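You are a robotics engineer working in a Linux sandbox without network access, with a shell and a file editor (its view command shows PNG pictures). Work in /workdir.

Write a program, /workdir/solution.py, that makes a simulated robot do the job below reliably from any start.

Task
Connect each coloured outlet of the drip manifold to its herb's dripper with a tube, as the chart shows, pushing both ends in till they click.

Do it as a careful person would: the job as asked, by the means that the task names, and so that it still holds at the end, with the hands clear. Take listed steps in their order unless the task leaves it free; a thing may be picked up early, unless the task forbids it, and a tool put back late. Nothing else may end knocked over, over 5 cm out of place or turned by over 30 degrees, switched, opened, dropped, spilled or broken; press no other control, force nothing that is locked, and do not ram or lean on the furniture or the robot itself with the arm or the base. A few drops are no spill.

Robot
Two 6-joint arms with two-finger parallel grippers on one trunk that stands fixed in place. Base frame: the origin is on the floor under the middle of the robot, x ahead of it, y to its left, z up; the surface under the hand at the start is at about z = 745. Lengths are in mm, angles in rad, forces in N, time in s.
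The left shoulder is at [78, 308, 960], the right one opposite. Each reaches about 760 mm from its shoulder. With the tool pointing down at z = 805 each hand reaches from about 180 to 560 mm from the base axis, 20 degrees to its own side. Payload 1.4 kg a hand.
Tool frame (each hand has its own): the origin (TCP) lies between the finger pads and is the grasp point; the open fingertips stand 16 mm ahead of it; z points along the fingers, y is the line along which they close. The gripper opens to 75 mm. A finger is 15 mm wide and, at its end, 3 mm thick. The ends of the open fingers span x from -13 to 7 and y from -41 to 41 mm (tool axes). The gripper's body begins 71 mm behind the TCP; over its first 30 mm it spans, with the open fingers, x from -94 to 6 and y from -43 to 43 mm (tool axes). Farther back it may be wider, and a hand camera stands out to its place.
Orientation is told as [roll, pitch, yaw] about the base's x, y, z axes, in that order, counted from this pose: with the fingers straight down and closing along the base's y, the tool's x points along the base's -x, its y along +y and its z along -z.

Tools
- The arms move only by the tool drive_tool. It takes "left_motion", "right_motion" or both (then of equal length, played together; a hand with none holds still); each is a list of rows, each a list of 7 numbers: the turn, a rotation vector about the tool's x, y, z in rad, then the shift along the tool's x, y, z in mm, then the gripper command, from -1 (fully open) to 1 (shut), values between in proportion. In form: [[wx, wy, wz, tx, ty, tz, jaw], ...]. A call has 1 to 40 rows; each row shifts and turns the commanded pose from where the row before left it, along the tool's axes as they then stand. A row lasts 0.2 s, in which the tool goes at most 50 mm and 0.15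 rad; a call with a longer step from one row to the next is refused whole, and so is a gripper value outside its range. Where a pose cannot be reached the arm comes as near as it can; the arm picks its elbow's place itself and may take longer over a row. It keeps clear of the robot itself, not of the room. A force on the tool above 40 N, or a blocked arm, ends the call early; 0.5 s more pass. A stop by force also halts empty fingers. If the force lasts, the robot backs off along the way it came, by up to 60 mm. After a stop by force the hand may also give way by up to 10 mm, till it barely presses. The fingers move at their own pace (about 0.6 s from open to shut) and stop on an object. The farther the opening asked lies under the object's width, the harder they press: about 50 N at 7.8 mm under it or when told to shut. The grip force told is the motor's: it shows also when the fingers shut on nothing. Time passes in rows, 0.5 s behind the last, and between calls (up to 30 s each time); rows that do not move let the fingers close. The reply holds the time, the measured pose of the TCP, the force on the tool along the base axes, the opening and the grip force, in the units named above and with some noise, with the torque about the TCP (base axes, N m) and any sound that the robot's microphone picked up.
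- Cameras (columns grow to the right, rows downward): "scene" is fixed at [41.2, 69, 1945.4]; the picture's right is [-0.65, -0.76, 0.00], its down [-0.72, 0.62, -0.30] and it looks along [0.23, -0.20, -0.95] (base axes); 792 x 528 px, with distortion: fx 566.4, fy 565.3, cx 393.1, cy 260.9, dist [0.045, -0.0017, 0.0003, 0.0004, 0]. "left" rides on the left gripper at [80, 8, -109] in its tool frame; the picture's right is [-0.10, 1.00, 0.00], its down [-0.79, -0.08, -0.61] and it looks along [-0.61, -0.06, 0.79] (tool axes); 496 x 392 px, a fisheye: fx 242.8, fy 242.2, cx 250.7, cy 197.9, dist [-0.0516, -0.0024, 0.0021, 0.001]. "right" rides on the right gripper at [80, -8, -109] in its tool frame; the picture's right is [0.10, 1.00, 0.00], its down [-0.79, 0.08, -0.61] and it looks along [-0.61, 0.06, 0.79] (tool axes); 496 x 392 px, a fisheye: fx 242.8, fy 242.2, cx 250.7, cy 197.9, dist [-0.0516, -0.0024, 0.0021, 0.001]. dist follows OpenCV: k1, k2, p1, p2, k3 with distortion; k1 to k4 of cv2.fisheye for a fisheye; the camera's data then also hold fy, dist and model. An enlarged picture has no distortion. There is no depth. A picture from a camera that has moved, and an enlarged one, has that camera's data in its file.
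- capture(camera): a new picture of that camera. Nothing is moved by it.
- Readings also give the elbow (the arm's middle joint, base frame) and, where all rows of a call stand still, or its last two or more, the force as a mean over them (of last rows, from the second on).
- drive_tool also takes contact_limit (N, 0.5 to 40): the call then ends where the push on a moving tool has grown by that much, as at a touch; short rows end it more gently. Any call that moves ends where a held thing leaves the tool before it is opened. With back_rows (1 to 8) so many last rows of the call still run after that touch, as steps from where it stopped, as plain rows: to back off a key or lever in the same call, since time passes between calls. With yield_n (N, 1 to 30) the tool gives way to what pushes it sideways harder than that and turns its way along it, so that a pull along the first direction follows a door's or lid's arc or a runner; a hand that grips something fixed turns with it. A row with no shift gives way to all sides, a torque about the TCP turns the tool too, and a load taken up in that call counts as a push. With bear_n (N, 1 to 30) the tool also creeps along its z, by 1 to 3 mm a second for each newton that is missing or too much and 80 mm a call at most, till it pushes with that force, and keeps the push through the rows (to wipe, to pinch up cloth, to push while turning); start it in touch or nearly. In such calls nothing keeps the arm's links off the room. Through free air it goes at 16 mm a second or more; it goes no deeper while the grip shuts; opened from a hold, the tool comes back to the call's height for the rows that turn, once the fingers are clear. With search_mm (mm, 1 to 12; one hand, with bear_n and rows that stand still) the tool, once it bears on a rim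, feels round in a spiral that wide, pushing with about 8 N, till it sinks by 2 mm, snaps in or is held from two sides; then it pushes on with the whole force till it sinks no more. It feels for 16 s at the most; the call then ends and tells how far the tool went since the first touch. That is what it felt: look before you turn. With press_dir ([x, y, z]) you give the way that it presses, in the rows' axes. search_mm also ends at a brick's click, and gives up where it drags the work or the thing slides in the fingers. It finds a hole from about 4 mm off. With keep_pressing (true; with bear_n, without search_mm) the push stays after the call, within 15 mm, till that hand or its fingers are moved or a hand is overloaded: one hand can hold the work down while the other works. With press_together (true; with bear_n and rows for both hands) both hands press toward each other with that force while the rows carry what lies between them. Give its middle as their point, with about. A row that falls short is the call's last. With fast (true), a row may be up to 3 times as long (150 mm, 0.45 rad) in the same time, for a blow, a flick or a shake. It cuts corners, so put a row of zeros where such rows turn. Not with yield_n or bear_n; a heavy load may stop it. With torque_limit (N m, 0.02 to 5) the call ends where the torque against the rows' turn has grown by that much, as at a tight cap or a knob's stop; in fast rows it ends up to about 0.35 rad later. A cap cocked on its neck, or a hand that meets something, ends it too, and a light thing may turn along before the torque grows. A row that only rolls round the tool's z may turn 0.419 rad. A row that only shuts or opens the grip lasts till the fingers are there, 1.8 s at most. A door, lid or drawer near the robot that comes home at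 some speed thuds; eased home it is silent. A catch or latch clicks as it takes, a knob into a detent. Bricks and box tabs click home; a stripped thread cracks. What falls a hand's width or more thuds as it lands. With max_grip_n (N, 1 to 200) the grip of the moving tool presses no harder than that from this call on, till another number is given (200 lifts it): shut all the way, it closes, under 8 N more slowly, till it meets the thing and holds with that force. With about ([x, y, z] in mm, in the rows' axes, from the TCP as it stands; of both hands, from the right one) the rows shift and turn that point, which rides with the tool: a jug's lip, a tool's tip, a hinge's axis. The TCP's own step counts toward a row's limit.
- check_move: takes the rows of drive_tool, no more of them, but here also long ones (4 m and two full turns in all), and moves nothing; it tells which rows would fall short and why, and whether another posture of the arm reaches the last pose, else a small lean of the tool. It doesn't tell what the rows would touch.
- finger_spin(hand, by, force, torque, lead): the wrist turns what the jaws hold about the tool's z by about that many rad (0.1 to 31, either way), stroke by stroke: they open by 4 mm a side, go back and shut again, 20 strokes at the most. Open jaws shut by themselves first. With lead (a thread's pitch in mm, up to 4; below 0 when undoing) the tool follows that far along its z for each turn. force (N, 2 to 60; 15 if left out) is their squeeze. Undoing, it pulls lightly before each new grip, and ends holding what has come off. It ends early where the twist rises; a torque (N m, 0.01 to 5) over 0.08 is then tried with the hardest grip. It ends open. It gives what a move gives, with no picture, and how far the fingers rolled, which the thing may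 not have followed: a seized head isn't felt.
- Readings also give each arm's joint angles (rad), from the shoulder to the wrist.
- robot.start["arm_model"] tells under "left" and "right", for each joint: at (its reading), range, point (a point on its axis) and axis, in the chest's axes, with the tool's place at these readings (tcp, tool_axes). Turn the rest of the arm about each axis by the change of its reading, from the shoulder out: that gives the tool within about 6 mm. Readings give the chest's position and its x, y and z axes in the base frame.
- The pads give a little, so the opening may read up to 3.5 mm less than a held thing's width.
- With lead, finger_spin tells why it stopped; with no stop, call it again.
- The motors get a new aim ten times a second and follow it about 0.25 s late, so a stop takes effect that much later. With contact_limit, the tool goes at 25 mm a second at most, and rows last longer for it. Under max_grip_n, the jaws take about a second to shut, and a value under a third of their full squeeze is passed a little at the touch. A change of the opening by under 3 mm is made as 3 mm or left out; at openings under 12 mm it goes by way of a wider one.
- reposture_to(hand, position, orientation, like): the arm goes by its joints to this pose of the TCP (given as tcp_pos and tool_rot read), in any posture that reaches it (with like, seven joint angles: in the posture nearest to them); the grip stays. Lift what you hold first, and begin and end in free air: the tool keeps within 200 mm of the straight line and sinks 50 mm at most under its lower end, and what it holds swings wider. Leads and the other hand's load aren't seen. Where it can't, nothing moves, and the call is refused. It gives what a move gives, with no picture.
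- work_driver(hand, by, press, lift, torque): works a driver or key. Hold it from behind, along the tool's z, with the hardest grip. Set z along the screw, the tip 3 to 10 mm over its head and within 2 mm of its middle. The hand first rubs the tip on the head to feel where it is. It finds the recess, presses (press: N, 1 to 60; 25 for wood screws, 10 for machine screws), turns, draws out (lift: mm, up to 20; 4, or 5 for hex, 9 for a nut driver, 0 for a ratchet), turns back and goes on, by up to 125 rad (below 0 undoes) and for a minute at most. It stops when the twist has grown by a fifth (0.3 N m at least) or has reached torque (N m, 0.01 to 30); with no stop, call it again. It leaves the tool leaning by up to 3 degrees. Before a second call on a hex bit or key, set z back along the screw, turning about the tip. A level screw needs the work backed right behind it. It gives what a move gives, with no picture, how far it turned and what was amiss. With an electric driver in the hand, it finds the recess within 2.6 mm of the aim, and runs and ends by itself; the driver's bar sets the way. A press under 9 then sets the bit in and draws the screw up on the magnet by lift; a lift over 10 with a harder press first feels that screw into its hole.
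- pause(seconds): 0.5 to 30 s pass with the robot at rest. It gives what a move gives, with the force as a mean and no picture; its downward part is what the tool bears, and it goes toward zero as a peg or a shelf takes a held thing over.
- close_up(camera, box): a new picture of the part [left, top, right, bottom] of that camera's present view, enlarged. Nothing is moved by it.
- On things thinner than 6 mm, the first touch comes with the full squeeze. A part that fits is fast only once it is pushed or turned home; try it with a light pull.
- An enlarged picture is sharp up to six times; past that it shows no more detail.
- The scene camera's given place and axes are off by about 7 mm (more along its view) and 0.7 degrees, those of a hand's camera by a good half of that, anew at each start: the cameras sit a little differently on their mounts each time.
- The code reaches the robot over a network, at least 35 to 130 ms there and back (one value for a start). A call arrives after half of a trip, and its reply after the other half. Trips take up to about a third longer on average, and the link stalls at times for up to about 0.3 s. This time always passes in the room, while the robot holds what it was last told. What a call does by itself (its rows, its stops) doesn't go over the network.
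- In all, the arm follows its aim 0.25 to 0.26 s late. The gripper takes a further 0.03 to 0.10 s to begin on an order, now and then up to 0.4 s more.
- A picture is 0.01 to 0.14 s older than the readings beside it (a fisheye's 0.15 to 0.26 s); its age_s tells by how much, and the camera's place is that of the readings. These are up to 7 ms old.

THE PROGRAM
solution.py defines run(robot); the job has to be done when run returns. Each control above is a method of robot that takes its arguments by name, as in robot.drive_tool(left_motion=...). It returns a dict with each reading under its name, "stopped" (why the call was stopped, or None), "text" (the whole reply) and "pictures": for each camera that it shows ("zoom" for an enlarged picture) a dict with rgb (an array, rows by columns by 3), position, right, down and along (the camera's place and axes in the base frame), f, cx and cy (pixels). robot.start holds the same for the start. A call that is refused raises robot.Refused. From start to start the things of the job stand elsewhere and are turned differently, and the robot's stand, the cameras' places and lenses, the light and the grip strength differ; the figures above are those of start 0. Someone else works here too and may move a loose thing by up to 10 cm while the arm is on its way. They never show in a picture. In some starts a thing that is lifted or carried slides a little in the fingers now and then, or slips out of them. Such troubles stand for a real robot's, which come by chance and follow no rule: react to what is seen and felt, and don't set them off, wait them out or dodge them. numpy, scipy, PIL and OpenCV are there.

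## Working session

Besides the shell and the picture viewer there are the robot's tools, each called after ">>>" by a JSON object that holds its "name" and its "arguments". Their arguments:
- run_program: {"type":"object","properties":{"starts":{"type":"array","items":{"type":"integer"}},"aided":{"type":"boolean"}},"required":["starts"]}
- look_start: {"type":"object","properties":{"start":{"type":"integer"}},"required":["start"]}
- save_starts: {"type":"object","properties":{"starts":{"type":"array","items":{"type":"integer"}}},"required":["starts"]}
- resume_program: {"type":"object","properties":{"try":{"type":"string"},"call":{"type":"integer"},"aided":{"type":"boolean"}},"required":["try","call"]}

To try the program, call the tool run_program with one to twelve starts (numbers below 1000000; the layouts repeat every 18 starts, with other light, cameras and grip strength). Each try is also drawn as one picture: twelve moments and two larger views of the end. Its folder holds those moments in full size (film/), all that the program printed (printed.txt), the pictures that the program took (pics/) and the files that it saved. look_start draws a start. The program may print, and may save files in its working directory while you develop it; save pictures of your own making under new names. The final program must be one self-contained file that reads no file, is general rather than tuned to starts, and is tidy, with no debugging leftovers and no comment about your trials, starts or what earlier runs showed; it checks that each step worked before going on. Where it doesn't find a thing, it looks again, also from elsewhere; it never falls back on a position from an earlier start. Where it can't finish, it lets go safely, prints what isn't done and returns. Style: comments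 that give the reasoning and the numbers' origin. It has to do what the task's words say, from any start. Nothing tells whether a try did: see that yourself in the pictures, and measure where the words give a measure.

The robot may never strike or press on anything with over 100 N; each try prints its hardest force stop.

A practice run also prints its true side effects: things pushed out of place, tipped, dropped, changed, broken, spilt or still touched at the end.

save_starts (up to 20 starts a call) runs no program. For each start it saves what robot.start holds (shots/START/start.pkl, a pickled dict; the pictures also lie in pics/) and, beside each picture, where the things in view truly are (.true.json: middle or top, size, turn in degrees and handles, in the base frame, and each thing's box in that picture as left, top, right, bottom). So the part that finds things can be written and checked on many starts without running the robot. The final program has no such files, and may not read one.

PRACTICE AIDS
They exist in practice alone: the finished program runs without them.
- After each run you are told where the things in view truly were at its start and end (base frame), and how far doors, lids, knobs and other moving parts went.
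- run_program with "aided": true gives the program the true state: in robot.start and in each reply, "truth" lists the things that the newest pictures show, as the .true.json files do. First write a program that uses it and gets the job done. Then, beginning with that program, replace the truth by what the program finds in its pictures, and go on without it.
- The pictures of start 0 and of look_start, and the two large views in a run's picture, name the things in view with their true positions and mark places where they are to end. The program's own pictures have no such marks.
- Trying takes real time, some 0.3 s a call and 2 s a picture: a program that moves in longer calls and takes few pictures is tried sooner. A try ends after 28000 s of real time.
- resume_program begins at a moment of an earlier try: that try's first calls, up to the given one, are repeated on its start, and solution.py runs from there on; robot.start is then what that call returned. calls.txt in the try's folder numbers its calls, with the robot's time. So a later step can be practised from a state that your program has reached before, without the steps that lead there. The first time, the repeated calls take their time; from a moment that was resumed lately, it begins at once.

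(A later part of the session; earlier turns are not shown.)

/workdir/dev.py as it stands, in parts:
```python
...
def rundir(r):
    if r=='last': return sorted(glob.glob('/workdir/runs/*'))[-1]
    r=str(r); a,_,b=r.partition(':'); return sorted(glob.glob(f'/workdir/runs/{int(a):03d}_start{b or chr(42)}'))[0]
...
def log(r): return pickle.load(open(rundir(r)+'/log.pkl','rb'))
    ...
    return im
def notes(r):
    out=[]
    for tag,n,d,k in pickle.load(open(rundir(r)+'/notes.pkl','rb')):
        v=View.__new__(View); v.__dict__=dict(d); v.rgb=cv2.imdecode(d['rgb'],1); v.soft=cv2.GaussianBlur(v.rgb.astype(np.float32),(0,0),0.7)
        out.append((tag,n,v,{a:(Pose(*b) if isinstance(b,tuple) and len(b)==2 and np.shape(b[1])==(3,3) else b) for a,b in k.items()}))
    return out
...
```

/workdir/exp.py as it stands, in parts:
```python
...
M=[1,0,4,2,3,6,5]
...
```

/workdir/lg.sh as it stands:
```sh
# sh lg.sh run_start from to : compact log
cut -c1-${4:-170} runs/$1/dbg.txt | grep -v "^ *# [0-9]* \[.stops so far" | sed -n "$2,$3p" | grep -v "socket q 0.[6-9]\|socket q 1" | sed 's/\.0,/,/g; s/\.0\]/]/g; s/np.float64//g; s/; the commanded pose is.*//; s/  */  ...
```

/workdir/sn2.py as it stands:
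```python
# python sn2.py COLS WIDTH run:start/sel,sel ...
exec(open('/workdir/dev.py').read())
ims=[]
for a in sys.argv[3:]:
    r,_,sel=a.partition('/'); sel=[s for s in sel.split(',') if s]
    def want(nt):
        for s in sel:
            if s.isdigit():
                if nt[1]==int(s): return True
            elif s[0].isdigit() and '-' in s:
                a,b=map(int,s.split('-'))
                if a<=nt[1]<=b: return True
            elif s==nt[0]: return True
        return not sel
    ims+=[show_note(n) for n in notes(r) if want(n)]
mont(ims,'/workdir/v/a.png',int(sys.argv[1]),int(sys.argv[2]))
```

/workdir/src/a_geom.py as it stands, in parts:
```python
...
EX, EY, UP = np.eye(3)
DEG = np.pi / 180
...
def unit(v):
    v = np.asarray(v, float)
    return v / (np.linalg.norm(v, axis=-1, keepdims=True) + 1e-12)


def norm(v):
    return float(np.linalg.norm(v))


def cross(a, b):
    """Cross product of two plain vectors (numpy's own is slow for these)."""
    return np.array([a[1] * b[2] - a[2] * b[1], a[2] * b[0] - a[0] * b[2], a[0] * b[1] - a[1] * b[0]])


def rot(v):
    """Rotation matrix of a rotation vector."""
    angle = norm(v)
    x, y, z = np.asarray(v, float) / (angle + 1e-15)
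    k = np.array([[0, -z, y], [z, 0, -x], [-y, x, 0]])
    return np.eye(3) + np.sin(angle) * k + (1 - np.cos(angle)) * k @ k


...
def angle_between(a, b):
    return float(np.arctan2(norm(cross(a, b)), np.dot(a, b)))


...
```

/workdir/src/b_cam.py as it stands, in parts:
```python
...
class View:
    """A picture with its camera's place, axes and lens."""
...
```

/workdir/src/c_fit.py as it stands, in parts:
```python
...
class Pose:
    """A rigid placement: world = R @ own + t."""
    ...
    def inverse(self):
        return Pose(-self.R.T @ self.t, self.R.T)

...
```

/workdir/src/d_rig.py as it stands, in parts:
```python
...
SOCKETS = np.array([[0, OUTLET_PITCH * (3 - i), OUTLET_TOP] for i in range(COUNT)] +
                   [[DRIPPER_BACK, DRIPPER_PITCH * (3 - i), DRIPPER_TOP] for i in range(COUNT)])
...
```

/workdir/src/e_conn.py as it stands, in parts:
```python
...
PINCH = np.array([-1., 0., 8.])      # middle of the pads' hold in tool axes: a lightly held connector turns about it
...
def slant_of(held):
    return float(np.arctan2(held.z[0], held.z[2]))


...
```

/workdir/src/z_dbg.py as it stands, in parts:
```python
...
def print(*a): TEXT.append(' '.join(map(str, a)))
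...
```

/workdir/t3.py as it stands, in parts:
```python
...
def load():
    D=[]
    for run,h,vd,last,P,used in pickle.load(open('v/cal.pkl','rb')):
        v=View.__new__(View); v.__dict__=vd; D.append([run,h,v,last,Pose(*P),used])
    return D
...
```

```bash
cd /workdir; sh lg.sh 033_start2 186 216 200; echo ....; sh lg.sh 033_start2 320 424 200
```

```text
 carry 11 yaw -110 az -115 lean 36 n=292 
 lower out 300 height 480 far [ 94.2 -291.9 268.6] launch 0.65 -149
 hanging [[107, 11, -236, 781]]
 held slant 64.9 lat -2.3 face [13.9 -0.5 14.2] over 16.1 q 0.35 tilt 28.9 w 12.6 ([420, -99, 873], 161, 40)
 pivot push 1.0 short 1.3 tilt 18/-12 dz -6.4 give 5.7 [-1.6 -1.5 -1.3] (6.7, 0.1)
 pivot push 1.2 short 1.6 tilt 7/-12 dz -4.6 give 5.7 [ 0.6 -2.8 0.5] (5.1, 0.1)
 pivot push 1.5 short 2.6 tilt -1/-12 dz -3.7 give 5.7 [-0.8 -3. 1.3] (5.8, 0.1)
 pivot push 2.0 short 2.2 tilt -7/-12 dz -2.6 give 5.7 [-2.2 -1.8 0.2] (5.4, 0.0)
 pivot push 2.4 short 1.2 tilt -10/-12 dz -2.3 give 5.7 [-0.3 -2.6 0.9] (5.4, 0.1)
 held slant 58.3 lat -1.5 face [14.4 -1. 17.1] over 17.9 q 0.50 tilt 21.7 w 12.6 ([422, -76, 869], 160, 32)
 pivot push 1.0 short 1.2 tilt 13/-10 dz -7.8 give 5.9 [ 0.2 -2.6 -0.9] (6.2, 0.1)
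 pivot push 1.2 short 3.5 tilt 6/-10 dz -6.7 give 5.8 [-0.7 -1.4 -1.1] (6.4, 0.1)
 pivot push 1.8 short 2.3 tilt -3/-10 dz -5.3 give 5.8 [ 0.5 -2.3 -0.2] (5.8, 0.1)
 pivot push 2.2 short 2.0 tilt -6/-10 dz -4.9 give 5.8 [-1.6 -1. -0.2] (6.3, 0.0)
 pivot push 2.5 short -0.0 tilt -10/-10 dz -3.8 give 5.8 [-0.4 -2.8 1. ] (6.8, 0.0)
 held slant 64.1 lat 0.1 face [12.9 -0.9 19.9] over 17.7 q 0.72 tilt 29.7 w 12.6 ([421, -80, 868], 158, 25)
 pivot push 1.0 short 1.2 tilt 19/-10 dz -7.3 give 6.0 [ 0.7 -1.9 -1.2] (6.2, 0.1)
 pivot push 1.2 short 4.1 tilt 13/-10 dz -6.1 give 5.9 [ 0.4 -1.5 -0.6] (5.8, 0.0)
 pivot push 1.9 short 1.6 tilt 2/-10 dz -6.4 give 5.9 [-1.1 -1.7 -1. ] (7.1, 0.0)
 pivot push 2.2 short 0.5 tilt -9/-10 dz -4.9 give 5.9 [ 1. -2.5 0.2] (5.2, 0.0)
 held slant 39.0 lat -0.2 face [ 7.1 -0.8 26.5] over 19.5 q 0.79 tilt 4.8 w 12.6 ([422, -81, 867], 152, 5)
 pivot push 1.0 short 4.7 tilt 0/-10 dz -5.5 give 5.9 [ 1.3 -3.4 0.5] (4.9, 0.1)
 pivot push 1.8 short 2.0 tilt -6/-10 dz -4.7 give 5.9 [ 6.1 -6.3 1.1] (5.7, 0.1)
 pivot push 2.1 short -0.6 tilt -11/-10 dz -3.1 give 5.9 [-3.1 0. -0.2] (5.6, 0.0)
 held slant 28.3 lat -0.2 face [ 4. -0.7 28.6] over 20.5 q 0.75 tilt 6.1 w 12.6 ([425, -81, 870], 151, 6)
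 carry 11 yaw -110 az -115 lean 28 n=348 
....
 carry 8 yaw -120 az 170 lean 26 n=499 need 166
 held slant 68.3 lat -0.4 face [13.8 -0.9 11.9] over 15.2 q 0.67 tilt 42.2 w 12.6 ([435, 74, 855], -45, 1)
 pivot push 1.0 short 1.1 tilt 31/-10 dz 0.3 give 5.2 [-0.7 -1.6 1. ] (6.2, 0.1)
 pivot push 1.2 short 2.5 tilt 23/-10 dz 2.5 give 5.2 [ 1.2 -2.8 -0.3] (5.9, 0.1)
 pivot push 1.7 short 4.7 tilt 20/-10 dz 1.7 give 5.2 [-1.4 -2.2 0.9] (6.1, 0.1)
 pivot push 2.6 short -8.2 tilt -12/-10 dz 0.7 give 5.2 [-1.7 0.1 -0.2] (6.3, 0.0)
 held slant 25.7 lat 0.4 face [ 4.5 -0.7 20.5] over 13.6 q 0.45 tilt 0.3 w 12.6 ([435, 74, 855], -45, 1)
 carry 8 yaw -120 az 170 lean 26 n=514 need 166
 held slant 58.1 lat 0.0 face [11.6 -1. 14.7] over 14.2 q 0.76 tilt 32.3 w 12.6 ([435, 74, 855], -45, 1)
 AGAIN a pose is out of reach 518
 held slant 65.4 lat 0.4 face [13.3 -0.9 12.3] over 14.8 q 0.72 tilt 39.5 w 12.6 ([435, 74, 855], -45, 1)
 carry 7 yaw -112 az -152 lean 25 n=522 need 130
 held slant 66.7 lat 0.3 face [13.3 -0.9 12. ] over 14.7 q 0.74 tilt 41.1 w 12.6 ([435, 74, 855], -45, 1)
 pivot push 1.0 short 0.8 tilt 29/-18 dz -0.3 give 5.0 [-2.8 -0.8 -0.5] (6.1, 0.0)
 pivot push 1.2 short 2.2 tilt 20/-18 dz 2.0 give 5.0 [-2.8 -0.9 -1.2] (5.9, 0.1)
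 pivot push 1.6 short 3.4 tilt 14/-18 dz 1.1 give 5.0 [ 0.8 -1.9 1.5] (6.1, 0.0)
 pivot push 2.3 short 2.7 tilt 7/-18 dz 1.0 give 5.0 [-2.6 -1.7 0.7] (6.2, 0.1)
 pivot push 2.8 short 2.6 tilt -1/-18 dz 0.9 give 5.0 [ 0.6 -2.7 1.6] (5.9, 0.0)
 pivot push 3.3 short 0.6 tilt -14/-18 dz 1.2 give 5.0 [-2.2 -2.5 1.5] (4.8, 0.1)
 pivot push 3.4 short -0.6 tilt -19/-18 dz 1.6 give 5.0 [-2.3 -2.5 0.2] (5, 0.1)
 held slant 10.2 lat -0.5 face [ 0.7 -0.6 21.1] over 13.2 q 0.95 tilt 15.3 w 13.0 ([435, 74, 855], -45, 1)
 carry 8 yaw -130 az 170 lean 10 n=540 need 152
 held slant 10.5 lat -0.4 face [ 0.5 -1. 21.4] over 13.5 q 0.83 tilt 0.3 w 13.0 ([435, 74, 855], -45, 1)
 held slant 9.8 lat -0.5 face [ 0.6 -1. 22.1] over 14.2 q 0.80 tilt 0.6 w 13.0 ([435, 74, 855], -45, 1)
 entry drop None ([435, 74, 855], -45, 1)
 held slant 10.9 lat -0.1 face [ 0.6 -0.6 22. ] over 14.0 q 0.81 tilt 1.0 w 13.0 ([435, 74, 855], -45, 1)
 touch: top-tip [-5.2 2.7 -0. ] moved [ 0.9 -2.7 0.2] ([435, 74, 855], -45, 1)
 entry drop 0.3 ([435, 74, 855], -45, 1)
 held slant 11.4 lat -0.1 face [ 0.4 -0.8 22.5] over 14.5 q 0.86 tilt 0.4 w 13.0 ([435, 74, 855], -45, 1)
 touch: top-tip [-2.9 0.8 -0. ] moved [ 0.4 2.1 -0.3] ([435, 74, 855], -45, 1)
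 entry drop -0.3 ([435, 74, 855], -45, 1)
 held slant 11.2 lat -0.0 face [ 0.2 -0.8 22.2] over 14.2 q 0.84 tilt 1.0 w 13.0 ([435, 74, 855], -45, 1)
 touch: top-tip [ 8.3 -0.5 -0. ] moved [-2. -2.6 0.7] ([435, 74, 855], -45, 1)
 entry drop 0.7 ([435, 74, 855], -45, 1)
 held slant 11.1 lat -0.2 face [-0.1 -0.6 22.1] over 14.0 q 0.85 tilt 0.5 w 13.0 ([435, 74, 855], -45, 1)
 touch: top-tip [-2.5 2.1 -0. ] moved [ 1.7 1.4 -0.5] ([435, 74, 855], -45, 1)
 entry drop 0.3 ([435, 74, 855], -45, 1)
 held slant 12.0 lat -0.0 face [ 0.2 -0.8 22.9] over 14.8 q 0.95 tilt 1.2 w 13.0 ([435, 74, 855], -45, 1)
 touch: top-tip [ 2.6 -2.2 -0. ] moved [-1.2 -0.4 0.1] ([435, 74, 855], -45, 1)
 entry drop 0.3 ([435, 74, 855], -45, 1)
 held slant 11.5 lat -0.0 face [ 0.4 -0.9 22.5] over 14.5 q 0.88 tilt 0.8 w 13.0 ([435, 74, 855], -45, 1)
 touch: top-tip [-2.7 1.6 -0. ] moved [ 1.3 0.9 -0.3] ([435, 74, 855], -45, 1)
 entry drop 2.8 ([435, 74, 855], -45, 1)
 press 15.0 [ 1.1 -0.2 12.6] ([435, 74, 855], -45, 1)
 # 573 ['heard=snap']
 press 22.0 [ 1.7 -0.5 18.9] ([435, 74, 855], -45, 1)
 held slant 12.1 lat -0.1 face [ 0.1 -0.6 22.3] over 14.2 q 0.85 tilt 0.7 w 13.0 ([435, 74, 855], -45, 1)
 plugged 8 n=575 t=770.0
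TUBE (6, 12) right [1.4 1.4] [ -30.8 -389.1 5. ] 577 773.0
 grasp slant 76 twist 0 roll 0 lean -16 open 34 back 14
 rest q 1.10 tilt 92 az 178 [ -20.9 -388.7 2.9] ([348, -294, 752], -99, 90)
 grasp slant 76 twist 0 roll 0 lean -16 open 34 back 14
 rest q 1.10 tilt 92 az 178 [ -20.8 -389.1 3.6] ([348, -294, 752], -99, 90)
 rest q 1.03 tilt 92 az 178 [ -20.8 -389.6 4.4] ([348, -294, 752], -99, 90)
 miss 4.4 [4.2 0.3 1.2] [2.2 0.7 7.7]
 rest q 1.09 tilt 92 az 178 [ -20.6 -389.2 4.1] ([348, -294, 752], -99, 90)
 miss 3.7 [3.5 0.8 1.5] [0.9 0.2 4.3]
 rest q 1.08 tilt 92 az 178 [ -20.4 -388.6 3.9] ([348, -294, 752], -99, 90)
 miss 2.8 [2.6 0.8 1.3] [-0.4 -0.4 3.2]
 held slant 77.7 lat -1.1 face [15.1 0.6 15.6] over 17.3 q 0.70 tilt 92.7 w 12.6 ([348, -294, 752], -99, 90)
 REGRASP 12.6 595
 rest q 0.95 tilt 85 az 179 [ -19.8 -391.3 -0.3] ([348, -294, 752], -99, 90)
 rest q 0.99 tilt 85 az 178 [ -20. -390.3 1. ] ([348, -294, 752], -99, 90)
 miss 3.9 [3.5 1.2 1.6] [ 0.1 -0.2 4.8]
 rest q 1.09 tilt 92 az 179 [ -20.6 -390.8 4.2] ([348, -294, 752], -99, 90)
 miss 2.8 [ 2.6 -0.7 1.1] [-1.2 0.3 4.4]
 rest q 1.05 tilt 92 az 179 [ -20.7 -391.2 4.1] ([348, -294, 752], -99, 90)
 miss 3.9 [ 3.6 -0.1 1.6] [-0.5 0.7 3.6]
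 held slant 77.3 lat -1.1 face [16.2 0.5 16.5] over 18.7 q 0.76 tilt 92.3 w 12.6 ([348, -294, 752], -99, 90)
 REGRASP 12.6 611
 rest q 1.03 tilt 92 az -180 [ -21. -393. 4.2] ([348, -294, 752], -99, 90)
 rest q 1.00 tilt 84 az 179 [ -20.2 -391.5 0.7] ([348, -294, 752], -99, 90)
 miss 3.8 [3.4 1.5 1.7] [-0.2 1.7 6.2]
 rest q 1.01 tilt 85 az 179 [ -19.6 -391.5 1. ] ([348, -294, 752], -99, 90)
 miss 2.6 [2.4 1. 1.1] [1.9 0.9 4.4]
 rest q 0.98 tilt 86 az 179 [ -20. -391.8 0.4] ([348, -294, 752], -99, 90)
 miss 2.8 [2.5 0.3 1.5] [-0.3 1. 3.8]
 held slant 77.1 lat -0.3 face [15.7 0.7 16.2] over 18.1 q 0.69 tilt 92.5 w 12.6 ([348, -294, 752], -99, 90)
 REGRASP 12.6 625
 rest q 0.89 tilt 85 az 179 [ -19.8 -394.6 -1.1] ([348, -294, 752], -99, 90)
TROUBLE the fingers get no good hold 627
loose [(5, 326, 5, 5), (7, -294, 5, -8), (-31, -394, 5, -1)]
TUBE (6, 12) right [1.4 1.4] [ -31.1 -393.5 4.9] 640 841.2
 grasp slant 76 twist 0 roll 0 lean -17 open 34 back 14
 rest q 1.09 tilt 92 az 179 [ -20.8 -393.6 3.2] ([348, -294, 752], -99, 90)
 grasp slant 84 twist 0 roll 0 lean -8 open 34 back 14
 rest q 1.13 tilt 92 az 179 [ -20. -393.4 3.8] ([348, -294, 752], -99, 90)
 rest q 1.07 tilt 92 az 179 [ -19.4 -394.1 4.5] ([348, -294, 752], -99, 90)
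 miss -0.5 [-0.5 0.1 0.2] [-4. 1.2 5. ]
 held slant 83.0 lat -0.4 face [14.1 0.5 10.5] over 15.3 q 0.73 tilt 90.9 w 13.0 ([348, -294, 752], -99, 90)
 carry 6 yaw -40 az -40 lean 43 n=650 
```

```bash
cd /workdir; python sn2.py 4 400 33:2/146-148,174-195,300-316
```

```text
(no output)
```

View /workdir/v/a.png

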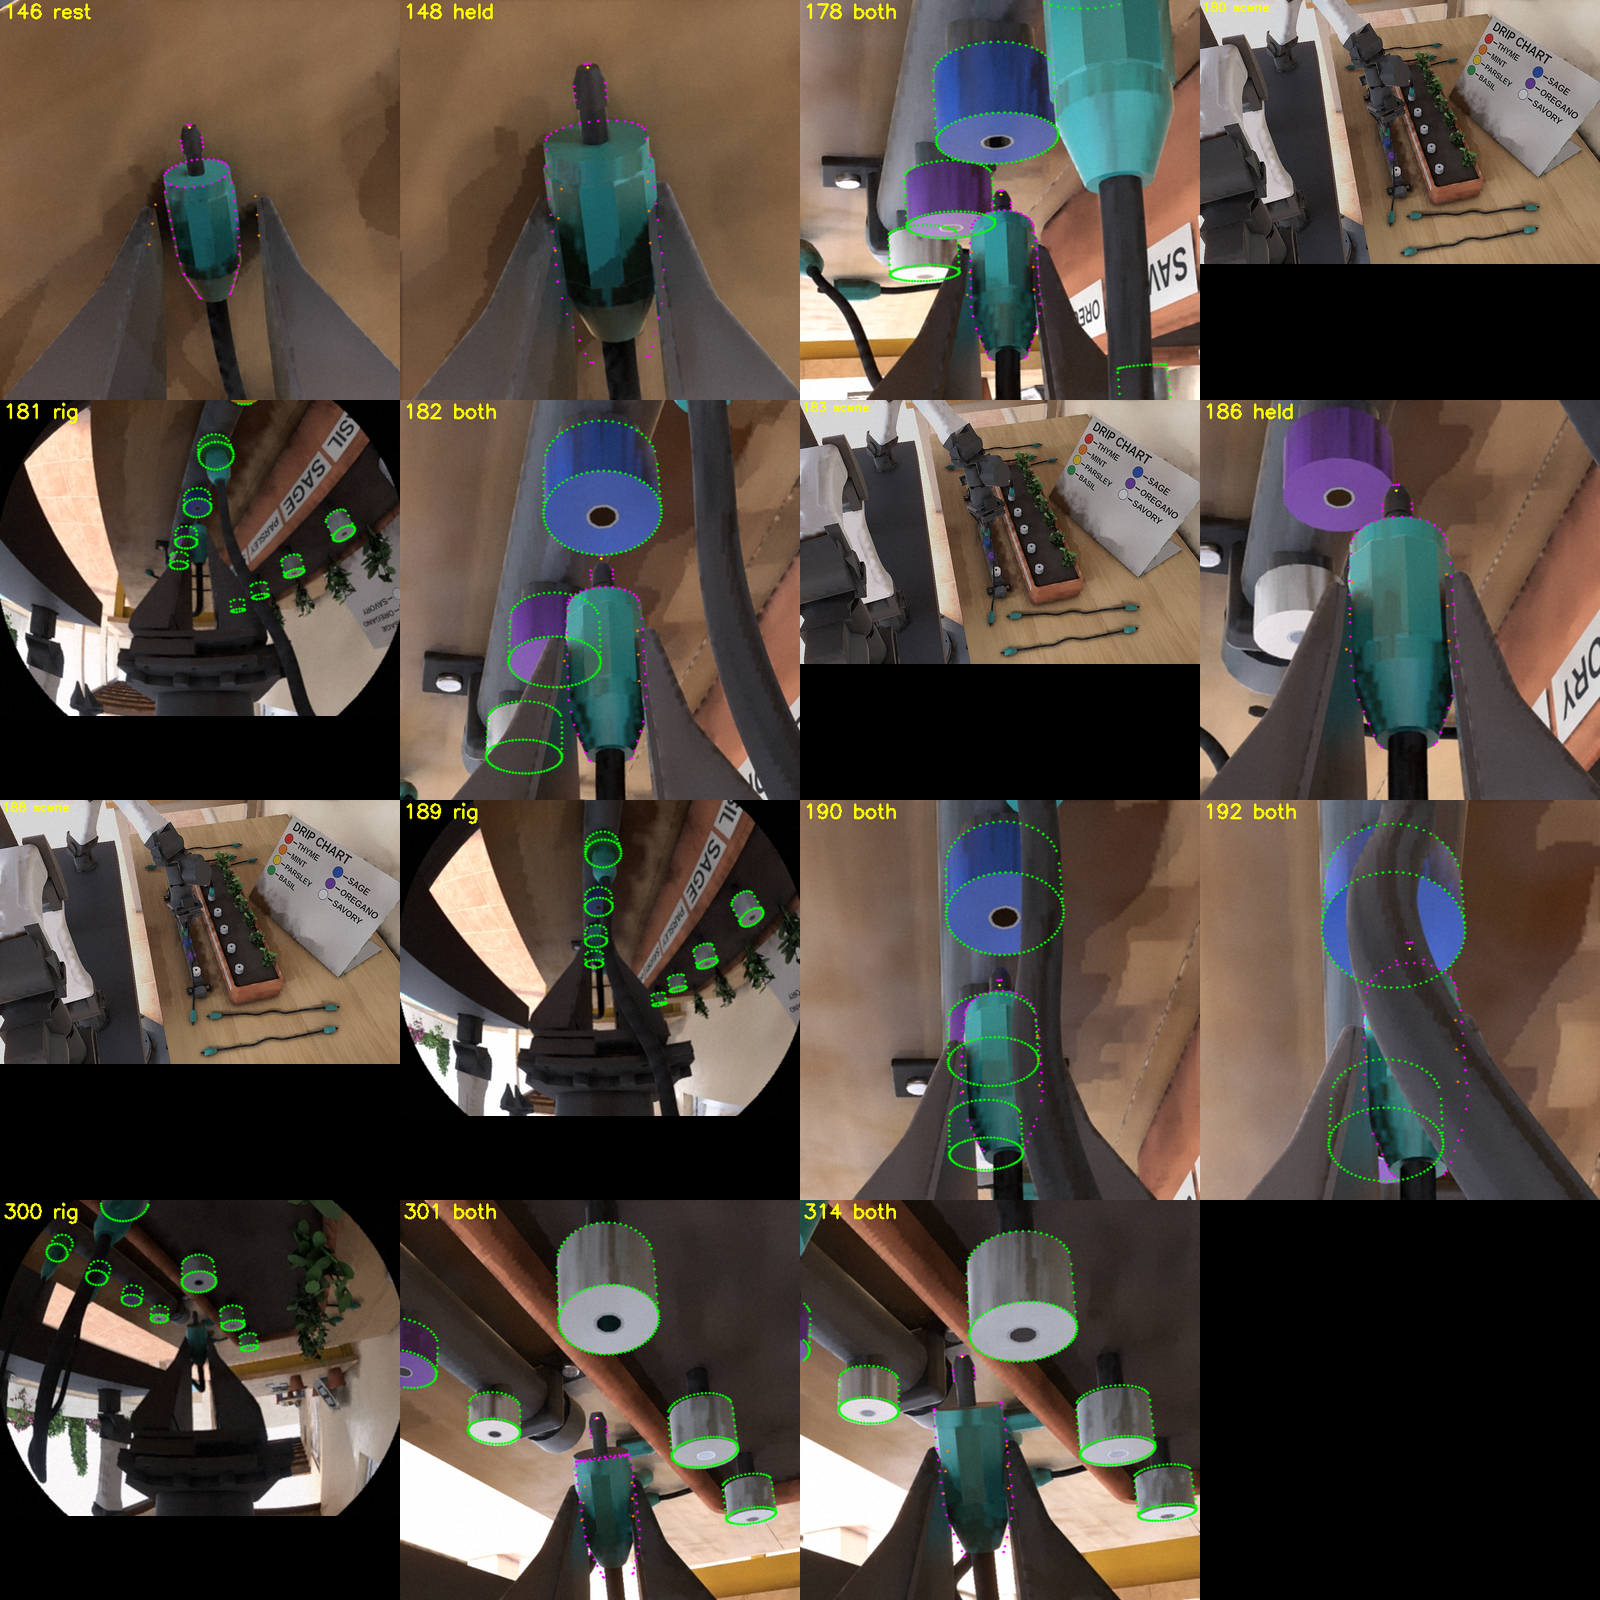

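```bash
cd /workdir; grep -n "TUBE\|E2\|plugged\|AGAIN\|TROUBLE\|MOVE\|RELAY\|carry\|lower out\|hanging\|REGRASP\|put down\|^loose" runs/033_start13/dbg.txt | cut -c1-160
```

```text
2:loose [(-68, 266, 6, 9), (-38, 471, 6, -14), (43, 411, 6, -6), (-24, 374, 6, -8)]
3:loose [(-68, 265, 6, 9), (-38, 470, 6, -14), (42, 410, 6, -6), (-24, 373, 6, -8), (-50, -443, 6, 0), (3, -324, 6, 4), (-20, -370, 6, 2)]
4:TUBE (3, 9) right [2.9 2.2] [ -49.8 -443.1    6.2] 34 68.3
12:  carry 3 yaw 110 az 105 lean 45 n=44 
13:  lower out 240 height 340 far [ 24.3 140.4 269.3] launch 0.68 129
14:  hanging []
26:  carry 3 yaw 110 az 105 lean 26 n=66 
47:  plugged 3 n=92 t=146.2
49: E2 left 99 landed 248 err -4 tilt 55 askew -13 cost 0.2
57:  carry 0 yaw -90 az -90 lean 30 n=110 need 130
68:  carry 9 yaw -124 az -144 lean 8 n=127 need 113
83:  plugged 9 n=147 t=213.7
84:TUBE (4, 10) right [4.1 5.2] [   3.  -323.9    5.8] 149 216.5
92:  carry 0 yaw 60 az 60 lean 45 n=161 
93:  lower out 260 height 480 far [ 70.7 284.5 269. ] launch 0.82 60
94:  hanging [[-20.0, 92.0, -201.0, 814.0]]
107:  carry 4 yaw -60 az -100 lean 17 n=184 
108:  lower out 300 height 440 far [-108.7 -260.1  229. ] launch 0.82 -60
109:  hanging [[85.0, -15.0, -211.0, 762.0]]
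128:  plugged 4 n=212 t=309.9
130: E2 right 218 landed 262 err -12 tilt 64 askew 2 cost 3.4
138:  carry 13 yaw 103 az 123 lean 41 n=228 need 171
150:  carry 10 yaw 108 az -152 lean 30 n=246 need 214
151:  AGAIN a pose is out of reach 247
153:  carry 10 yaw 108 az -152 lean 30 n=251 need 214
154:  AGAIN a pose is out of reach 251
156:  carry 10 yaw 108 az -152 lean 30 n=255 need 214
157:  AGAIN a pose is out of reach 255
159:  carry 10 yaw 88 az -152 lean 30 n=259 need 238
174:  plugged 10 n=277 t=383.9
175:TUBE (2, 11) left [3.5 5.5] [ 42.2 411.2   5.9] 279 386.8
183:  carry 11 yaw -110 az -115 lean 37 n=290 
184:  lower out 300 height 480 far [  50.1 -244.4  269.1] launch 0.73 -123
185:  hanging [[106.0, -15.0, -242.0, 772.0]]
196:  carry 11 yaw -110 az -115 lean 13 n=311 
211:  plugged 11 n=331 t=460.7
213: E2 right 337 landed 238 err -5 tilt 48 askew 7 cost 2.4
221:  carry 13 yaw 90 az 90 lean 30 n=349 need 110
234:  carry 2 yaw 39 az -51 lean 26 n=368 need 238
265:  plugged 2 n=407 t=566.5
266:TUBE (0, 8) left [0.7 inf] [-39.2 471.6   5.7] 409 569.6
274:  carry 0 yaw 40 az 40 lean 37 n=421 
275:  lower out 300 height 340 far [135.2 280.3 268.9] launch 0.82 40
276:  hanging []
288:  carry 8 yaw 100 az 110 lean 17 n=442 
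289:  lower out 300 height 300 far [ 21.7 324.6 228.9] launch 0.82 100
290:  hanging []
305:  plugged 8 n=463 t=642.9
307: E2 left 471 landed 223 err 0 tilt 19 askew -180 cost 1.0
315:  carry 0 yaw -11 az -11 lean 26 n=481 need 93
322:  carry 0 yaw -11 az -11 lean 21 n=494 need 93
325:  AGAIN a pose is out of reach 498
327:  carry 1 yaw 19 az 19 lean 26 n=502 need 96
357:  carry 0 yaw -61 az -11 lean 26 n=546 need 139
373:  plugged 0 n=565 t=767.1
374:TUBE (6, 12) right [0.3 0.9] [ -17.1 -368.9    5.7] 567 769.9
386:  carry 6 yaw -40 az -40 lean 45 n=587 
387:  lower out 300 height 340 far [ 135.1 -283.8  268.8] launch 0.82 -40
388:  hanging [[120.0, -5.0, -237.0, 778.0]]
399:  carry 6 yaw -60 az -80 lean 24 n=607 
400:  lower out 300 height 443 far [  -1.8 -372.8  231.4] launch 0.82 -60
401:  hanging [[119.0, -14.0, -213.0, 765.0]]
420:  plugged 6 n=636 t=858.0
422: E2 right 641 landed 256 err -7 tilt 58 askew -5 cost 0.6
430:  carry 12 yaw 131 az -169 lean 26 n=653 need 152
440:  carry 12 yaw 131 az -169 lean 31 n=670 need 152
455:  plugged 12 n=688 t=916.0
456:TUBE (1, 7) left [ 2.6 16. ] [-23.6 374.1   5.6] 690 918.8
464:  carry 7 yaw 100 az 105 lean 36 n=701 
465:  lower out 300 height 340 far [ 50.2 390.6 268.7] launch 0.82 100
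466:  hanging [[118.0, -17.0, -234.0, 781.0]]
478:  carry 7 yaw 100 az 105 lean 25 n=723 
493:  plugged 7 n=743 t=986.1
495: E2 left 750 landed 203 err -5 tilt 31 askew 9 cost 2.0
503:  carry 1 yaw 57 az 47 lean 26 n=760 need 125
513:  carry 1 yaw 57 az 47 lean 14 n=779 need 125
516:  AGAIN the connector has slid in the fingers 783
518:  carry 1 yaw 17 az 47 lean 26 n=787 need 141
557:  carry 1 yaw 17 az 47 lean 26 n=845 need 141
594:  AGAIN the spigot does not find the hole 899
596:  carry 1 yaw -23 az 47 lean 26 n=903 need 196
645:  AGAIN the spigot does not find the hole 959
647:  carry 1 yaw 67 az 47 lean 21 n=963 need 132
662:  plugged 1 n=984 t=1259.1
663:TUBE (5, 13) left [4.  5.6] [-67.  266.    5.6] 986 1262.0
671:  carry 13 yaw -90 az -95 lean 39 n=996 
672:  lower out 280 height 480 far [ 173.3 -416.9  268.8] launch 0.52 -129
673:  hanging [[77.0, 82.0, -221.0, 795.0]]
706:  AGAIN the connector does not turn in the fingers 1058
708:  carry 13 yaw 0 az -65 lean 45 n=1062 
709:  lower out 260 height 480 far [  89.2 -458.7  268.8] launch 0.82 0
710:  hanging [[48.0, -100.0, -234.0, 765.0]]
722:  AGAIN the connector does not turn in the fingers 1085
724:TROUBLE the connector has slid in the fingers 1089
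725:  put down at [ 50.  370.    5.6] 0 1092
726:  lower out 340 height 479 far [260.2 397.4 268. ] launch 0.63 -11
727:  hanging [[91.0, 6.0, -244.0, 769.0]]
728:loose [(76, 360, 6, 61)]
729:TUBE (5, 13) left [7.  7.5] [ 76.4 359.6   5.6] 1108 1428.5
737:  carry 13 yaw -90 az -95 lean 37 n=1119 
738:  lower out 300 height 480 far [ 225.8 -525.    -1.3] launch 0.55 -171
739:  AGAIN a pose is out of reach 1119
741:  carry 13 yaw -90 az -95 lean 36 n=1123 
743:  AGAIN stopped in row 33 (left hand): the force on the tool passed its limit at 47 N (the readings are from after the stop); the commanded pose is now the 
745:  carry 13 yaw 0 az -65 lean 37 n=1128 
746:  lower out 260 height 480 far [  88.3 -457.3  268.7] launch 0.82 0
748:  AGAIN the arm fell short 1131
750:  carry 13 yaw -100 az -100 lean 43 n=1135 
751:  lower out 220 height 340 far [ 196.7 -393.8  268.7] launch 0.64 -154
752:  hanging [[62.0, -3.0, -250.0, 765.0]]
765:  carry 13 yaw -100 az -100 lean 31 n=1158 
768:  AGAIN the connector has slid in the fingers 1162
770:TROUBLE the connector has slid in the fingers 1166
771:  put down at [  0.  320.    5.2] 20 1169
772:  lower out 320 height 449 far [213.9 401.6 237.7] launch 0.44 17
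773:  hanging [[53.0, -58.0, -211.0, 762.0]]
774:loose [(29, 282, 5, 92)]
775:loose [(29, 282, 5, 92)]
776:TUBE (5, 13) left [15.5  9.3] [ 28.8 281.5   4.9] 1219 1609.1
784:  carry 13 yaw 0 az -65 lean 38 n=1232 
785:  lower out 260 height 480 far [  92.3 -456.8  268. ] launch 0.82 0
786:  hanging [[-39.0, -56.0, -216.0, 802.0]]
815:  carry 13 yaw -100 az -100 lean 33 n=1281 
816:  lower out 200 height 449 far [ 156.7 -365.3  237.4] launch 0.65 -171
817:  hanging [[50.0, 33.0, -221.0, 762.0]]
820:  AGAIN the connector has slid in the fingers 1289
822:TROUBLE the connector has slid in the fingers 1293
823:  put down at [ -0.  320.    4.8] 20 1296
824:  lower out 320 height 451 far [213.2 401.1 239.2] launch 0.44 17
825:  hanging [[43.0, -42.0, -215.0, 760.0]]
826:loose [(12, 296, 5, 105)]
827:TUBE (5, 13) right [16.8  9.6] [ 11.7 295.8   4.7] 1311 1750.8
828:MOVE left 1311
835:  put down at [  0.  370.    4.7] 0 1323
836:  lower out 340 height 340 far [199.5 374.5 267.9] launch 0.90 -2
837:  hanging []
838:loose [(-16, 376, 4, -129)]
839:TUBE (5, 13) right [16.8  9.6] [-16.4 375.8   4.1] 1337 1795.7
840:MOVE left 1337
849:  put down at [-50.  370.    4.7] 0 1354
850:  lower out 340 height 340 far [152.9 369.7 267.8] launch 0.97 -0
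851:  hanging [[11.0, 75.0, -246.0, 765.0]]
852:loose [(-50, 384, 5, -29)]
853:loose [(-50, 384, 4, -29)]
854:TUBE (5, 13) right [16.8  9.6] [-50.  384.    4.4] 1401 1922.7
855:MOVE left 1401
862:  put down at [-50.  370.    4.4] 0 1413
863:  lower out 340 height 340 far [152.1 368.8 267.6] launch 1.00 -0
864:  hanging [[1.0, 88.0, -247.0, 765.0]]
865:loose [(-48, 381, 4, -28)]
866:TUBE (5, 13) right [16.8  9.6] [-48.1 380.6   4.4] 1427 1972.3
867:MOVE left 1427
874:  put down at [-50.  370.    4.4] 0 1439
875:  lower out 340 height 340 far [152.4 368.8 267.5] launch 1.00 0
876:  hanging [[25.0, 87.0, -248.0, 765.0]]
877:loose [(-49, 380, 4, -29)]
878:TUBE (5, 13) right [16.8  9.6] [-49.1 379.6   4.3] 1453 2019.0
879:MOVE left 1453
888:  put down at [-50.  370.    4.3] 0 1467
889:  lower out 340 height 340 far [151.  368.8 267.5] launch 1.00 0
890:  hanging [[25.0, 91.0, -246.0, 765.0]]
891:loose [(-51, 380, 4, -27)]
892:loose [(-50, 380, 4, -27)]
893:TUBE (5, 13) right [16.8  9.6] [-50.5 380.3   4.1] 1514 2137.2
894:MOVE left 1514
903:  put down at [-50.  370.    4.1] 0 1529
904:  lower out 340 height 340 far [151.5 368.7 267.3] launch 1.00 0
905:  hanging [[27.0, 90.0, -246.0, 765.0]]
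906:loose [(-45, 383, 4, -28)]
907:TUBE (5, 13) right [16.8  9.6] [-45.  382.9   4.1] 1542 2189.2
908:MOVE left 1542
919:  put down at [-50.  370.    4.1] 0 1560
920:  lower out 340 height 340 far [154.  368.7 267.2] launch 1.00 0
921:  hanging [[21.0, 88.0, -249.0, 765.0]]
922:loose [(-47, 382, 4, -28)]
923:TUBE (5, 13) right [16.8  9.6] [-46.6 382.5   4. ] 1574 2240.3
924:MOVE left 1574
931:  put down at [-50. 370.   4.] 0 1585
932:  lower out 340 height 340 far [152.1 368.8 267.2] launch 1.00 0
933:  hanging [[27.0, 87.0, -249.0, 765.0]]
934:loose [(-47, 386, 4, -29)]
935:loose [(-47, 385, 4, -29)]
936:TUBE (5, 13) right [16.8  9.6] [-46.6 385.5   3.9] 1632 2356.1
937:MOVE left 1632
944:  put down at [-50.  370.    3.9] 0 1644
945:  lower out 340 height 340 far [151.9 368.8 267. ] launch 1.00 0
946:  hanging [[26.0, 87.0, -248.0, 765.0]]
947:loose [(-47, 382, 4, -28)]
948:TUBE (5, 13) right [16.8  9.6] [-46.9 382.    3.8] 1657 2405.3
949:MOVE left 1657
958:  put down at [-50.  370.    3.8] 0 1673
959:  lower out 340 height 340 far [152.2 368.7 267. ] launch 1.00 0
960:  hanging [[48.0, 73.0, -251.0, 764.0]]
961:loose [(-46, 387, 4, -38)]
962:TUBE (5, 13) right [16.8  9.6] [-45.6 387.    3.8] 1686 2454.6
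963:MOVE left 1686
970:  put down at [-50.  370.    3.8] 0 1697
971:  lower out 340 height 340 far [152.5 368.7 267. ] launch 1.00 0
972:  hanging [[49.0, 72.0, -249.0, 765.0]]
```

```bash
cd /workdir; ls runs | tail -30; python - <<'E'
exec(open('/workdir/dev.py').read())
L=log('33:2')
for i in (148,301):
    print(L[i][0], L[i][2].keys())
    for t in L[i][2]['truth']: print(t)
E
```

```text
016_start6
017_start6
018_start6
019_start6
020_start14
021_start3
022_start3
023_start6
024_start2
024_start6
025_start2
025_start6
026_start2
026_start6
027_start2
027_start6
028_start2
028_start6
029_start2
030_start0
030_start2
031_start0
032_start11
032_start13
032_start14
032_start18
032_start6
032_start7
033_start13
033_start2
close_up dict_keys(['stopped', 'text', '5.07 times; it has an f, cx and cy of its own', 'truth'])
{'name': 'drip tube', 'centre': [507.0, 332.0, 749.0], 'corners': [[647.0, 339.0, 752.0], [647.0, 339.0, 752.0], [366.0, 324.0, 752.0], [366.0, 324.0, 752.0]], 'top_z': 753.0}
{'name': 'tube connector', 'centre': [347.0, 324.0, 752.0], 'size': [14.0, 14.0, 40.0], 'yaw': -87.0, 'tilt': 90, 'foot_top_z': [744.0, 760.0]}
{'name': 'tube connector', 'centre': [666.0, 340.0, 752.0], 'size': [14.0, 14.0, 40.0], 'yaw': -87.0, 'tilt': 90, 'foot_top_z': [744.0, 760.0]}
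{'name': 'drip tube', 'centre': [506.0, -320.0, 749.0], 'corners': [[646.0, -343.0, 752.0], [367.0, -297.0, 752.0], [367.0, -297.0, 752.0], [646.0, -343.0, 752.0]], 'top_z': 752.0}
{'name': 'tube connector', 'centre': [348.0, -294.0, 752.0], 'size': [14.0, 14.0, 40.0], 'yaw': -99.0, 'tilt': 90, 'foot_top_z': [744.0, 760.0]}
{'name': 'tube connector', 'centre': [664.0, -346.0, 752.0], 'size': [14.0, 14.0, 40.0], 'yaw': -99.0, 'tilt': 90, 'foot_top_z': [744.0, 760.0]}
{'name': 'drip tube', 'centre': [423.0, 296.0, 749.0], 'corners': [[563.0, 279.0, 752.0], [286.0, 328.0, 752.0], [286.0, 328.0, 752.0], [563.0, 279.0, 752.0]], 'top_z': 753.0}
{'name': 'tube connector', 'centre': [268.0, 335.0, 752.0], 'size': [14.0, 14.0, 40.0], 'yaw': -111.0, 'tilt': 90, 'foot_top_z': [745.0, 759.0]}
{'name': 'tube connector', 'centre': [581.0, 278.0, 752.0], 'size': [14.0, 14.0, 40.0], 'yaw': -94.0, 'tilt': 90, 'foot_top_z': [745.0, 759.0]}
{'name': 'drip tube', 'centre': [370.0, 35.0, 910.0], 'corners': [[436.0, 75.0, 880.0], [436.0, 75.0, 886.0], [327.0, 7.0, 879.0], [330.0, -2.0, 850.0]], 'top_z': 958.0}
{'name': 'tube connector', 'centre': [330.0, 0.0, 807.0], 'size': [14.0, 14.0, 40.0], 'yaw': 28.0, 'tilt': 1, 'foot_top_z': [787.0, 827.0]}
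{'name': 'tube connector', 'centre': [435.0, 74.0, 855.0], 'size': [14.0, 14.0, 40.0], 'yaw': -44.0, 'tilt': 1, 'foot_top_z': [835.0, 875.0]}
{'name': 'drip tube', 'centre': [433.0, 386.0, 749.0], 'corners': [[574.0, 379.0, 752.0], [292.0, 391.0, 752.0], [292.0, 391.0, 752.0], [574.0, 379.0, 752.0]], 'top_z': 753.0}
{'name': 'tube connector', 'centre': [273.0, 392.0, 752.0], 'size': [14.0, 14.0, 40.0], 'yaw': -93.0, 'tilt': 90, 'foot_top_z': [745.0, 759.0]}
{'name': 'tube connector', 'centre': [593.0, 378.0, 752.0], 'size': [14.0, 14.0, 40.0], 'yaw': -93.0, 'tilt': 90, 'foot_top_z': [745.0, 759.0]}
{'name': 'drip tube', 'centre': [470.0, -396.0, 749.0], 'corners': [[611.0, -405.0, 752.0], [330.0, -390.0, 752.0], [330.0, -390.0, 752.0], [611.0, -405.0, 752.0]], 'top_z': 753.0}
close_up dict_keys(['stopped', 'text', '2.77 times; it has an f, cx and cy of its own', 'truth'])
{'name': 'drip tube', 'centre': [507.0, 332.0, 749.0], 'corners': [[647.0, 339.0, 752.0], [647.0, 339.0, 752.0], [366.0, 324.0, 752.0], [366.0, 324.0, 752.0]], 'top_z': 753.0}
{'name': 'tube connector', 'centre': [347.0, 324.0, 752.0], 'size': [14.0, 14.0, 40.0], 'yaw': -87.0, 'tilt': 90, 'foot_top_z': [744.0, 760.0]}
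{'name': 'tube connector', 'centre': [666.0, 340.0, 752.0], 'size': [14.0, 14.0, 40.0], 'yaw': -87.0, 'tilt': 90, 'foot_top_z': [744.0, 760.0]}
{'name': 'drip tube', 'centre': [506.0, -320.0, 749.0], 'corners': [[646.0, -343.0, 752.0], [367.0, -297.0, 752.0], [367.0, -297.0, 752.0], [646.0, -343.0, 752.0]], 'top_z': 752.0}
{'name': 'tube connector', 'centre': [348.0, -294.0, 752.0], 'size': [14.0, 14.0, 40.0], 'yaw': -99.0, 'tilt': 90, 'foot_top_z': [744.0, 760.0]}
{'name': 'tube connector', 'centre': [664.0, -346.0, 752.0], 'size': [14.0, 14.0, 40.0], 'yaw': -99.0, 'tilt': 90, 'foot_top_z': [744.0, 760.0]}
{'name': 'drip tube', 'centre': [373.0, -21.0, 911.0], 'corners': [[436.0, -1.0, 886.0], [431.0, 1.0, 916.0], [329.0, -52.0, 850.0], [329.0, -54.0, 826.0]], 'top_z': 961.0}
{'name': 'tube connector', 'centre': [330.0, -55.0, 807.0], 'size': [14.0, 14.0, 40.0], 'yaw': -161.0, 'tilt': 3, 'foot_top_z': [787.0, 828.0]}
{'name': 'tube connector', 'centre': [435.0, 0.0, 855.0], 'size': [14.0, 14.0, 40.0], 'yaw': -150.0, 'tilt': 1, 'foot_top_z': [835.0, 875.0]}
{'name': 'drip tube', 'centre': [369.0, 35.0, 910.0], 'corners': [[436.0, 75.0, 880.0], [436.0, 75.0, 886.0], [327.0, 7.0, 879.0], [329.0, -2.0, 850.0]], 'top_z': 958.0}
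{'name': 'tube connector', 'centre': [330.0, 0.0, 807.0], 'size': [14.0, 14.0, 40.0], 'yaw': 28.0, 'tilt': 1, 'foot_top_z': [787.0, 827.0]}
{'name': 'tube connector', 'centre': [435.0, 74.0, 855.0], 'size': [14.0, 14.0, 40.0], 'yaw': -45.0, 'tilt': 1, 'foot_top_z': [835.0, 875.0]}
{'name': 'drip tube', 'centre': [363.0, -211.0, 844.0], 'corners': [[416.0, -110.0, 888.0], [416.0, -110.0, 888.0], [336.0, -321.0, 766.0], [336.0, -321.0, 766.0]], 'top_z': 905.0}
{'name': 'tube connector', 'centre': [420.0, -99.0, 873.0], 'size': [14.0, 14.0, 40.0], 'yaw': 161.0, 'tilt': 40, 'foot_top_z': [853.0, 893.0]}
{'name': 'tube connector', 'centre': [336.0, -337.0, 756.0], 'size': [14.0, 14.0, 40.0], 'yaw': 161.0, 'tilt': 60, 'foot_top_z': [738.0, 775.0]}
{'name': 'drip tube', 'centre': [470.0, -396.0, 749.0], 'corners': [[611.0, -405.0, 752.0], [330.0, -390.0, 752.0], [330.0, -390.0, 752.0], [611.0, -405.0, 752.0]], 'top_z': 753.0}
```

```bash
cd /workdir; cat > t40.py <<'E'
# builds held dataset with truth
exec(open('/workdir/dev.py').read())
def true_rig(L):
    pts={}
    for name,k,r in L:
        for t in r.get('truth',[]):
            if 'conn' in t['name'] and t.get('tilt',90)<4 and t['centre'][2] in (807,855): pts[tuple(t['centre'])]=pts.get(tuple(t['centre']),0)+1
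    return np.array([p for p,c in pts.items() if c>30])
cases=[]
for r in sys.argv[1:]:
    L=log(r); N=notes(r); P=true_rig(L)
    rigs=[k['rig'] for tag,n,v,k in N if tag=='rig' and k.get('rig') is not None]
    if len(P)<2: continue
    my=rigs[len(rigs)//2]; S=my(SOCKETS); idx=[np.argmin(np.linalg.norm(S+10*UP-p,axis=1)) for p in P]
    from scipy.optimize import least_squares
    f=lambda x: (Pose([x[0],x[1],745],rot(UP*x[2]))(SOCKETS[idx])-P)[:,:2].ravel()
    x=least_squares(f,[*my.t[:2],0],loss='soft_l1').x; T=Pose([x[0],x[1],745],rot(UP*x[2]))
    cur=my; cnt=0
    for tag,n,v,k in N:
        if tag in('rig','both','zone') and k.get('rig') is not None: cur=k['rig']
        if tag not in('held','both'): continue
        tool=k['tool']; c=k['conn']; M=cur@T.inverse()
        ts=[t for t in L[n][2].get('truth',[]) if 'conn' in t['name']]
        if not ts: continue
        t=min(ts,key=lambda t:norm(M(t['centre'])-tool(PINCH))); C=tool.inverse()(M(t['centre']))
        if norm(C-PINCH)>16 or abs(C[1])>5: continue
        held=tool.inverse()@c
        ss=np.arange(-20,130,0.25)*DEG; tl=np.array([angle_between(tool.R@[np.sin(s),0,np.cos(s)],-UP) for s in ss])/DEG
        e=np.abs(tl-t['tilt']); lean=ss[tl.argmin()]
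        cands=[ss[ss>=lean][e[ss>=lean].argmin()]]+([ss[ss<=lean][e[ss<=lean].argmin()]] if t['tilt']<25 else [])
        d=dict(v.__dict__); d.pop('soft')
        cases.append(dict(run=r,n=n,tag=tag,view=d,tool=(tool.t,tool.R),w=k['w'],fit=(held.t,held.R),C=C,cands=cands,tilt=t['tilt'],rig=(cur.t,cur.R),seated=t['centre'][2]))
        cnt+=1
    print(r,cnt,'rig',T.t,my.t)
pickle.dump(cases,open('held2.pkl','wb'))
E
python t40.py 30:0 30:2 31:0 32:11 32:13 32:14 32:18 32:6 32:7 33:2 33:13; ls -la held2.pkl
```

```text
30:0 39 rig [ 280. -200.  745.] [ 283.33 -195.27  745.21]
30:2 79 rig [330.  -0. 745.] [319.94   2.47 747.17]Traceback (most recent call last):
  File "/workdir/t40.py", line 11, in <module>
    L=log(r); N=notes(r); P=true_rig(L)
  File "<string>", line 21, in log
FileNotFoundError: [Errno 2] No such file or directory: '/workdir/runs/031_start0/log.pkl'
ls: cannot access 'held2.pkl': No such file or directory
```

```bash
cd /workdir; python t40.py 30:0 30:2 32:11 32:13 32:14 32:18 32:6 32:7 33:2 33:13; ls -la held2.pkl; cat > t41.py <<'E'
exec(open('/workdir/dev.py').read())
cases=pickle.load(open('held2.pkl','rb'))
rows=[]
for c in cases:
    h=Pose(*c['fit']); s=slant_of(h); st=min(c['cands'],key=lambda x:abs(x-s)); ce=h([0,0,-10.35])-c['C']
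    ray=unit(c['C']-[80,0,-109])
    rows.append((st/DEG,(s-st)/DEG,ce@ray,ce@cross(EY,ray),ce[1]))
rows=np.array(rows)
for lo,hi in((-20,15),(15,30),(30,45),(45,60),(60,75),(75,130)):
    r=rows[(rows[:,0]>=lo)&(rows[:,0]<hi)]
    print(lo,hi,len(r),'med',np.median(r[:,1:],0),'mad',1.48*np.median(np.abs(r[:,1:]-np.median(r[:,1:],0)),0),'>6deg',np.mean(np.abs(r[:,1])>6).round(2),'>15',np.mean(np.abs(r[:,1])>15).round(2))
E
python t41.py
```

```text
bash:  8925 Killed                     python t40.py 30:0 30:2 32:11 32:13 32:14 32:18 32:6 32:7 33:2 33:13
ls: cannot access 'held2.pkl': No such file or directory
Traceback (most recent call last):
  File "/workdir/t41.py", line 2, in <module>
    cases=pickle.load(open('held2.pkl','rb'))
                      ~~~~^^^^^^^^^^^^^^^^^^
FileNotFoundError: [Errno 2] No such file or directory: 'held2.pkl'
```

```bash
cd /workdir; free -m | head -2; python - <<'E'
s=open('dev.py').read()
s=s.replace('''def notes(r):
    out=[]
    for tag,n,d,k in pickle.load(open(rundir(r)+'/notes.pkl','rb')):
        v=View.__new__(View); v.__dict__=dict(d); v.rgb=cv2.imdecode(d['rgb'],1); v.soft=cv2.GaussianBlur(v.rgb.astype(np.float32),(0,0),0.7)
''','''def mkview(d):
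    v=View.__new__(View); v.__dict__=dict(d); v.rgb=cv2.imdecode(d['rgb'],1); v.soft=cv2.GaussianBlur(v.rgb.astype(np.float32),(0,0),0.7); return v
def notes(r,want=None,raw=False):
    out=[]
    for tag,n,d,k in pickle.load(open(rundir(r)+'/notes.pkl','rb')):
        if want and not want((tag,n)): continue
        v=d if raw else mkview(d)
''')
open('dev.py','w').write(s)
s=open('sn2.py').read().replace("for n in notes(r) if want(n)]","for n in notes(r,want)]"); open('sn2.py','w').write(s)
s=open('t40.py').read().replace("N=notes(r)","N=notes(r,raw=True)").replace("d=dict(v.__dict__); d.pop('soft')","d=v"); open('t40.py','w').write(s)
E
python t40.py 30:0 30:2 32:11 32:13 32:14 32:18 32:6 32:7 33:2 33:13; ls -la held2.pkl; python t41.py
```

```text
               total        used        free      shared  buff/cache   available
Mem:            3984         330        3574          13         302        3654
30:0 39 rig [ 280. -200.  745.] [ 283.33 -195.27  745.21]
30:2 79 rig [330.  -0. 745.] [319.94   2.47 747.17]
32:13 75 rig [330.13  99.96 745.  ] [329.3  101.46 747.41]
32:18 99 rig [ 280.3  -199.77  745.  ] [ 283.86 -193.88  745.37]
32:6 18 rig [380.  50. 745.] [372.12  52.06 746.75]
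32:7 77 rig [ 280.13 -250.08  745.  ] [ 275.89 -245.93  745.04]
33:2 118 rig [330.12  -0.03 745.  ] [319.49   2.95 746.96]
33:13 119 rig [330.    99.92 745.  ] [326.39  99.52 746.19]
-rw-r--r-- 1 agent agent 208682050 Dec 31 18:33 held2.pkl
-20 15 104 med [ 0.35 -4.61 -0.08 -0.39] mad [3.97 3.13 0.51 0.49] >6deg 0.09 >15 0.0
15 30 243 med [-0.48  1.15 -0.06 -0.01] mad [1.41 1.95 0.42 0.41] >6deg 0.1 >15 0.01
30 45 70 med [-0.02  2.03 -0.13  0.15] mad [1.46 1.41 0.42 0.43] >6deg 0.0 >15 0.0
45 60 16 med [ 0.52  2.96 -0.05 -0.01] mad [1.75 1.47 0.51 0.45] >6deg 0.12 >15 0.12
60 75 110 med [-0.55  3.14 -0.29  0.14] mad [2.84 2.24 0.78 0.68] >6deg 0.26 >15 0.12
75 130 81 med [ 0.44  1.39 -0.31  0.41] mad [1.36 1.94 0.62 0.93] >6deg 0.11 >15 0.07
```

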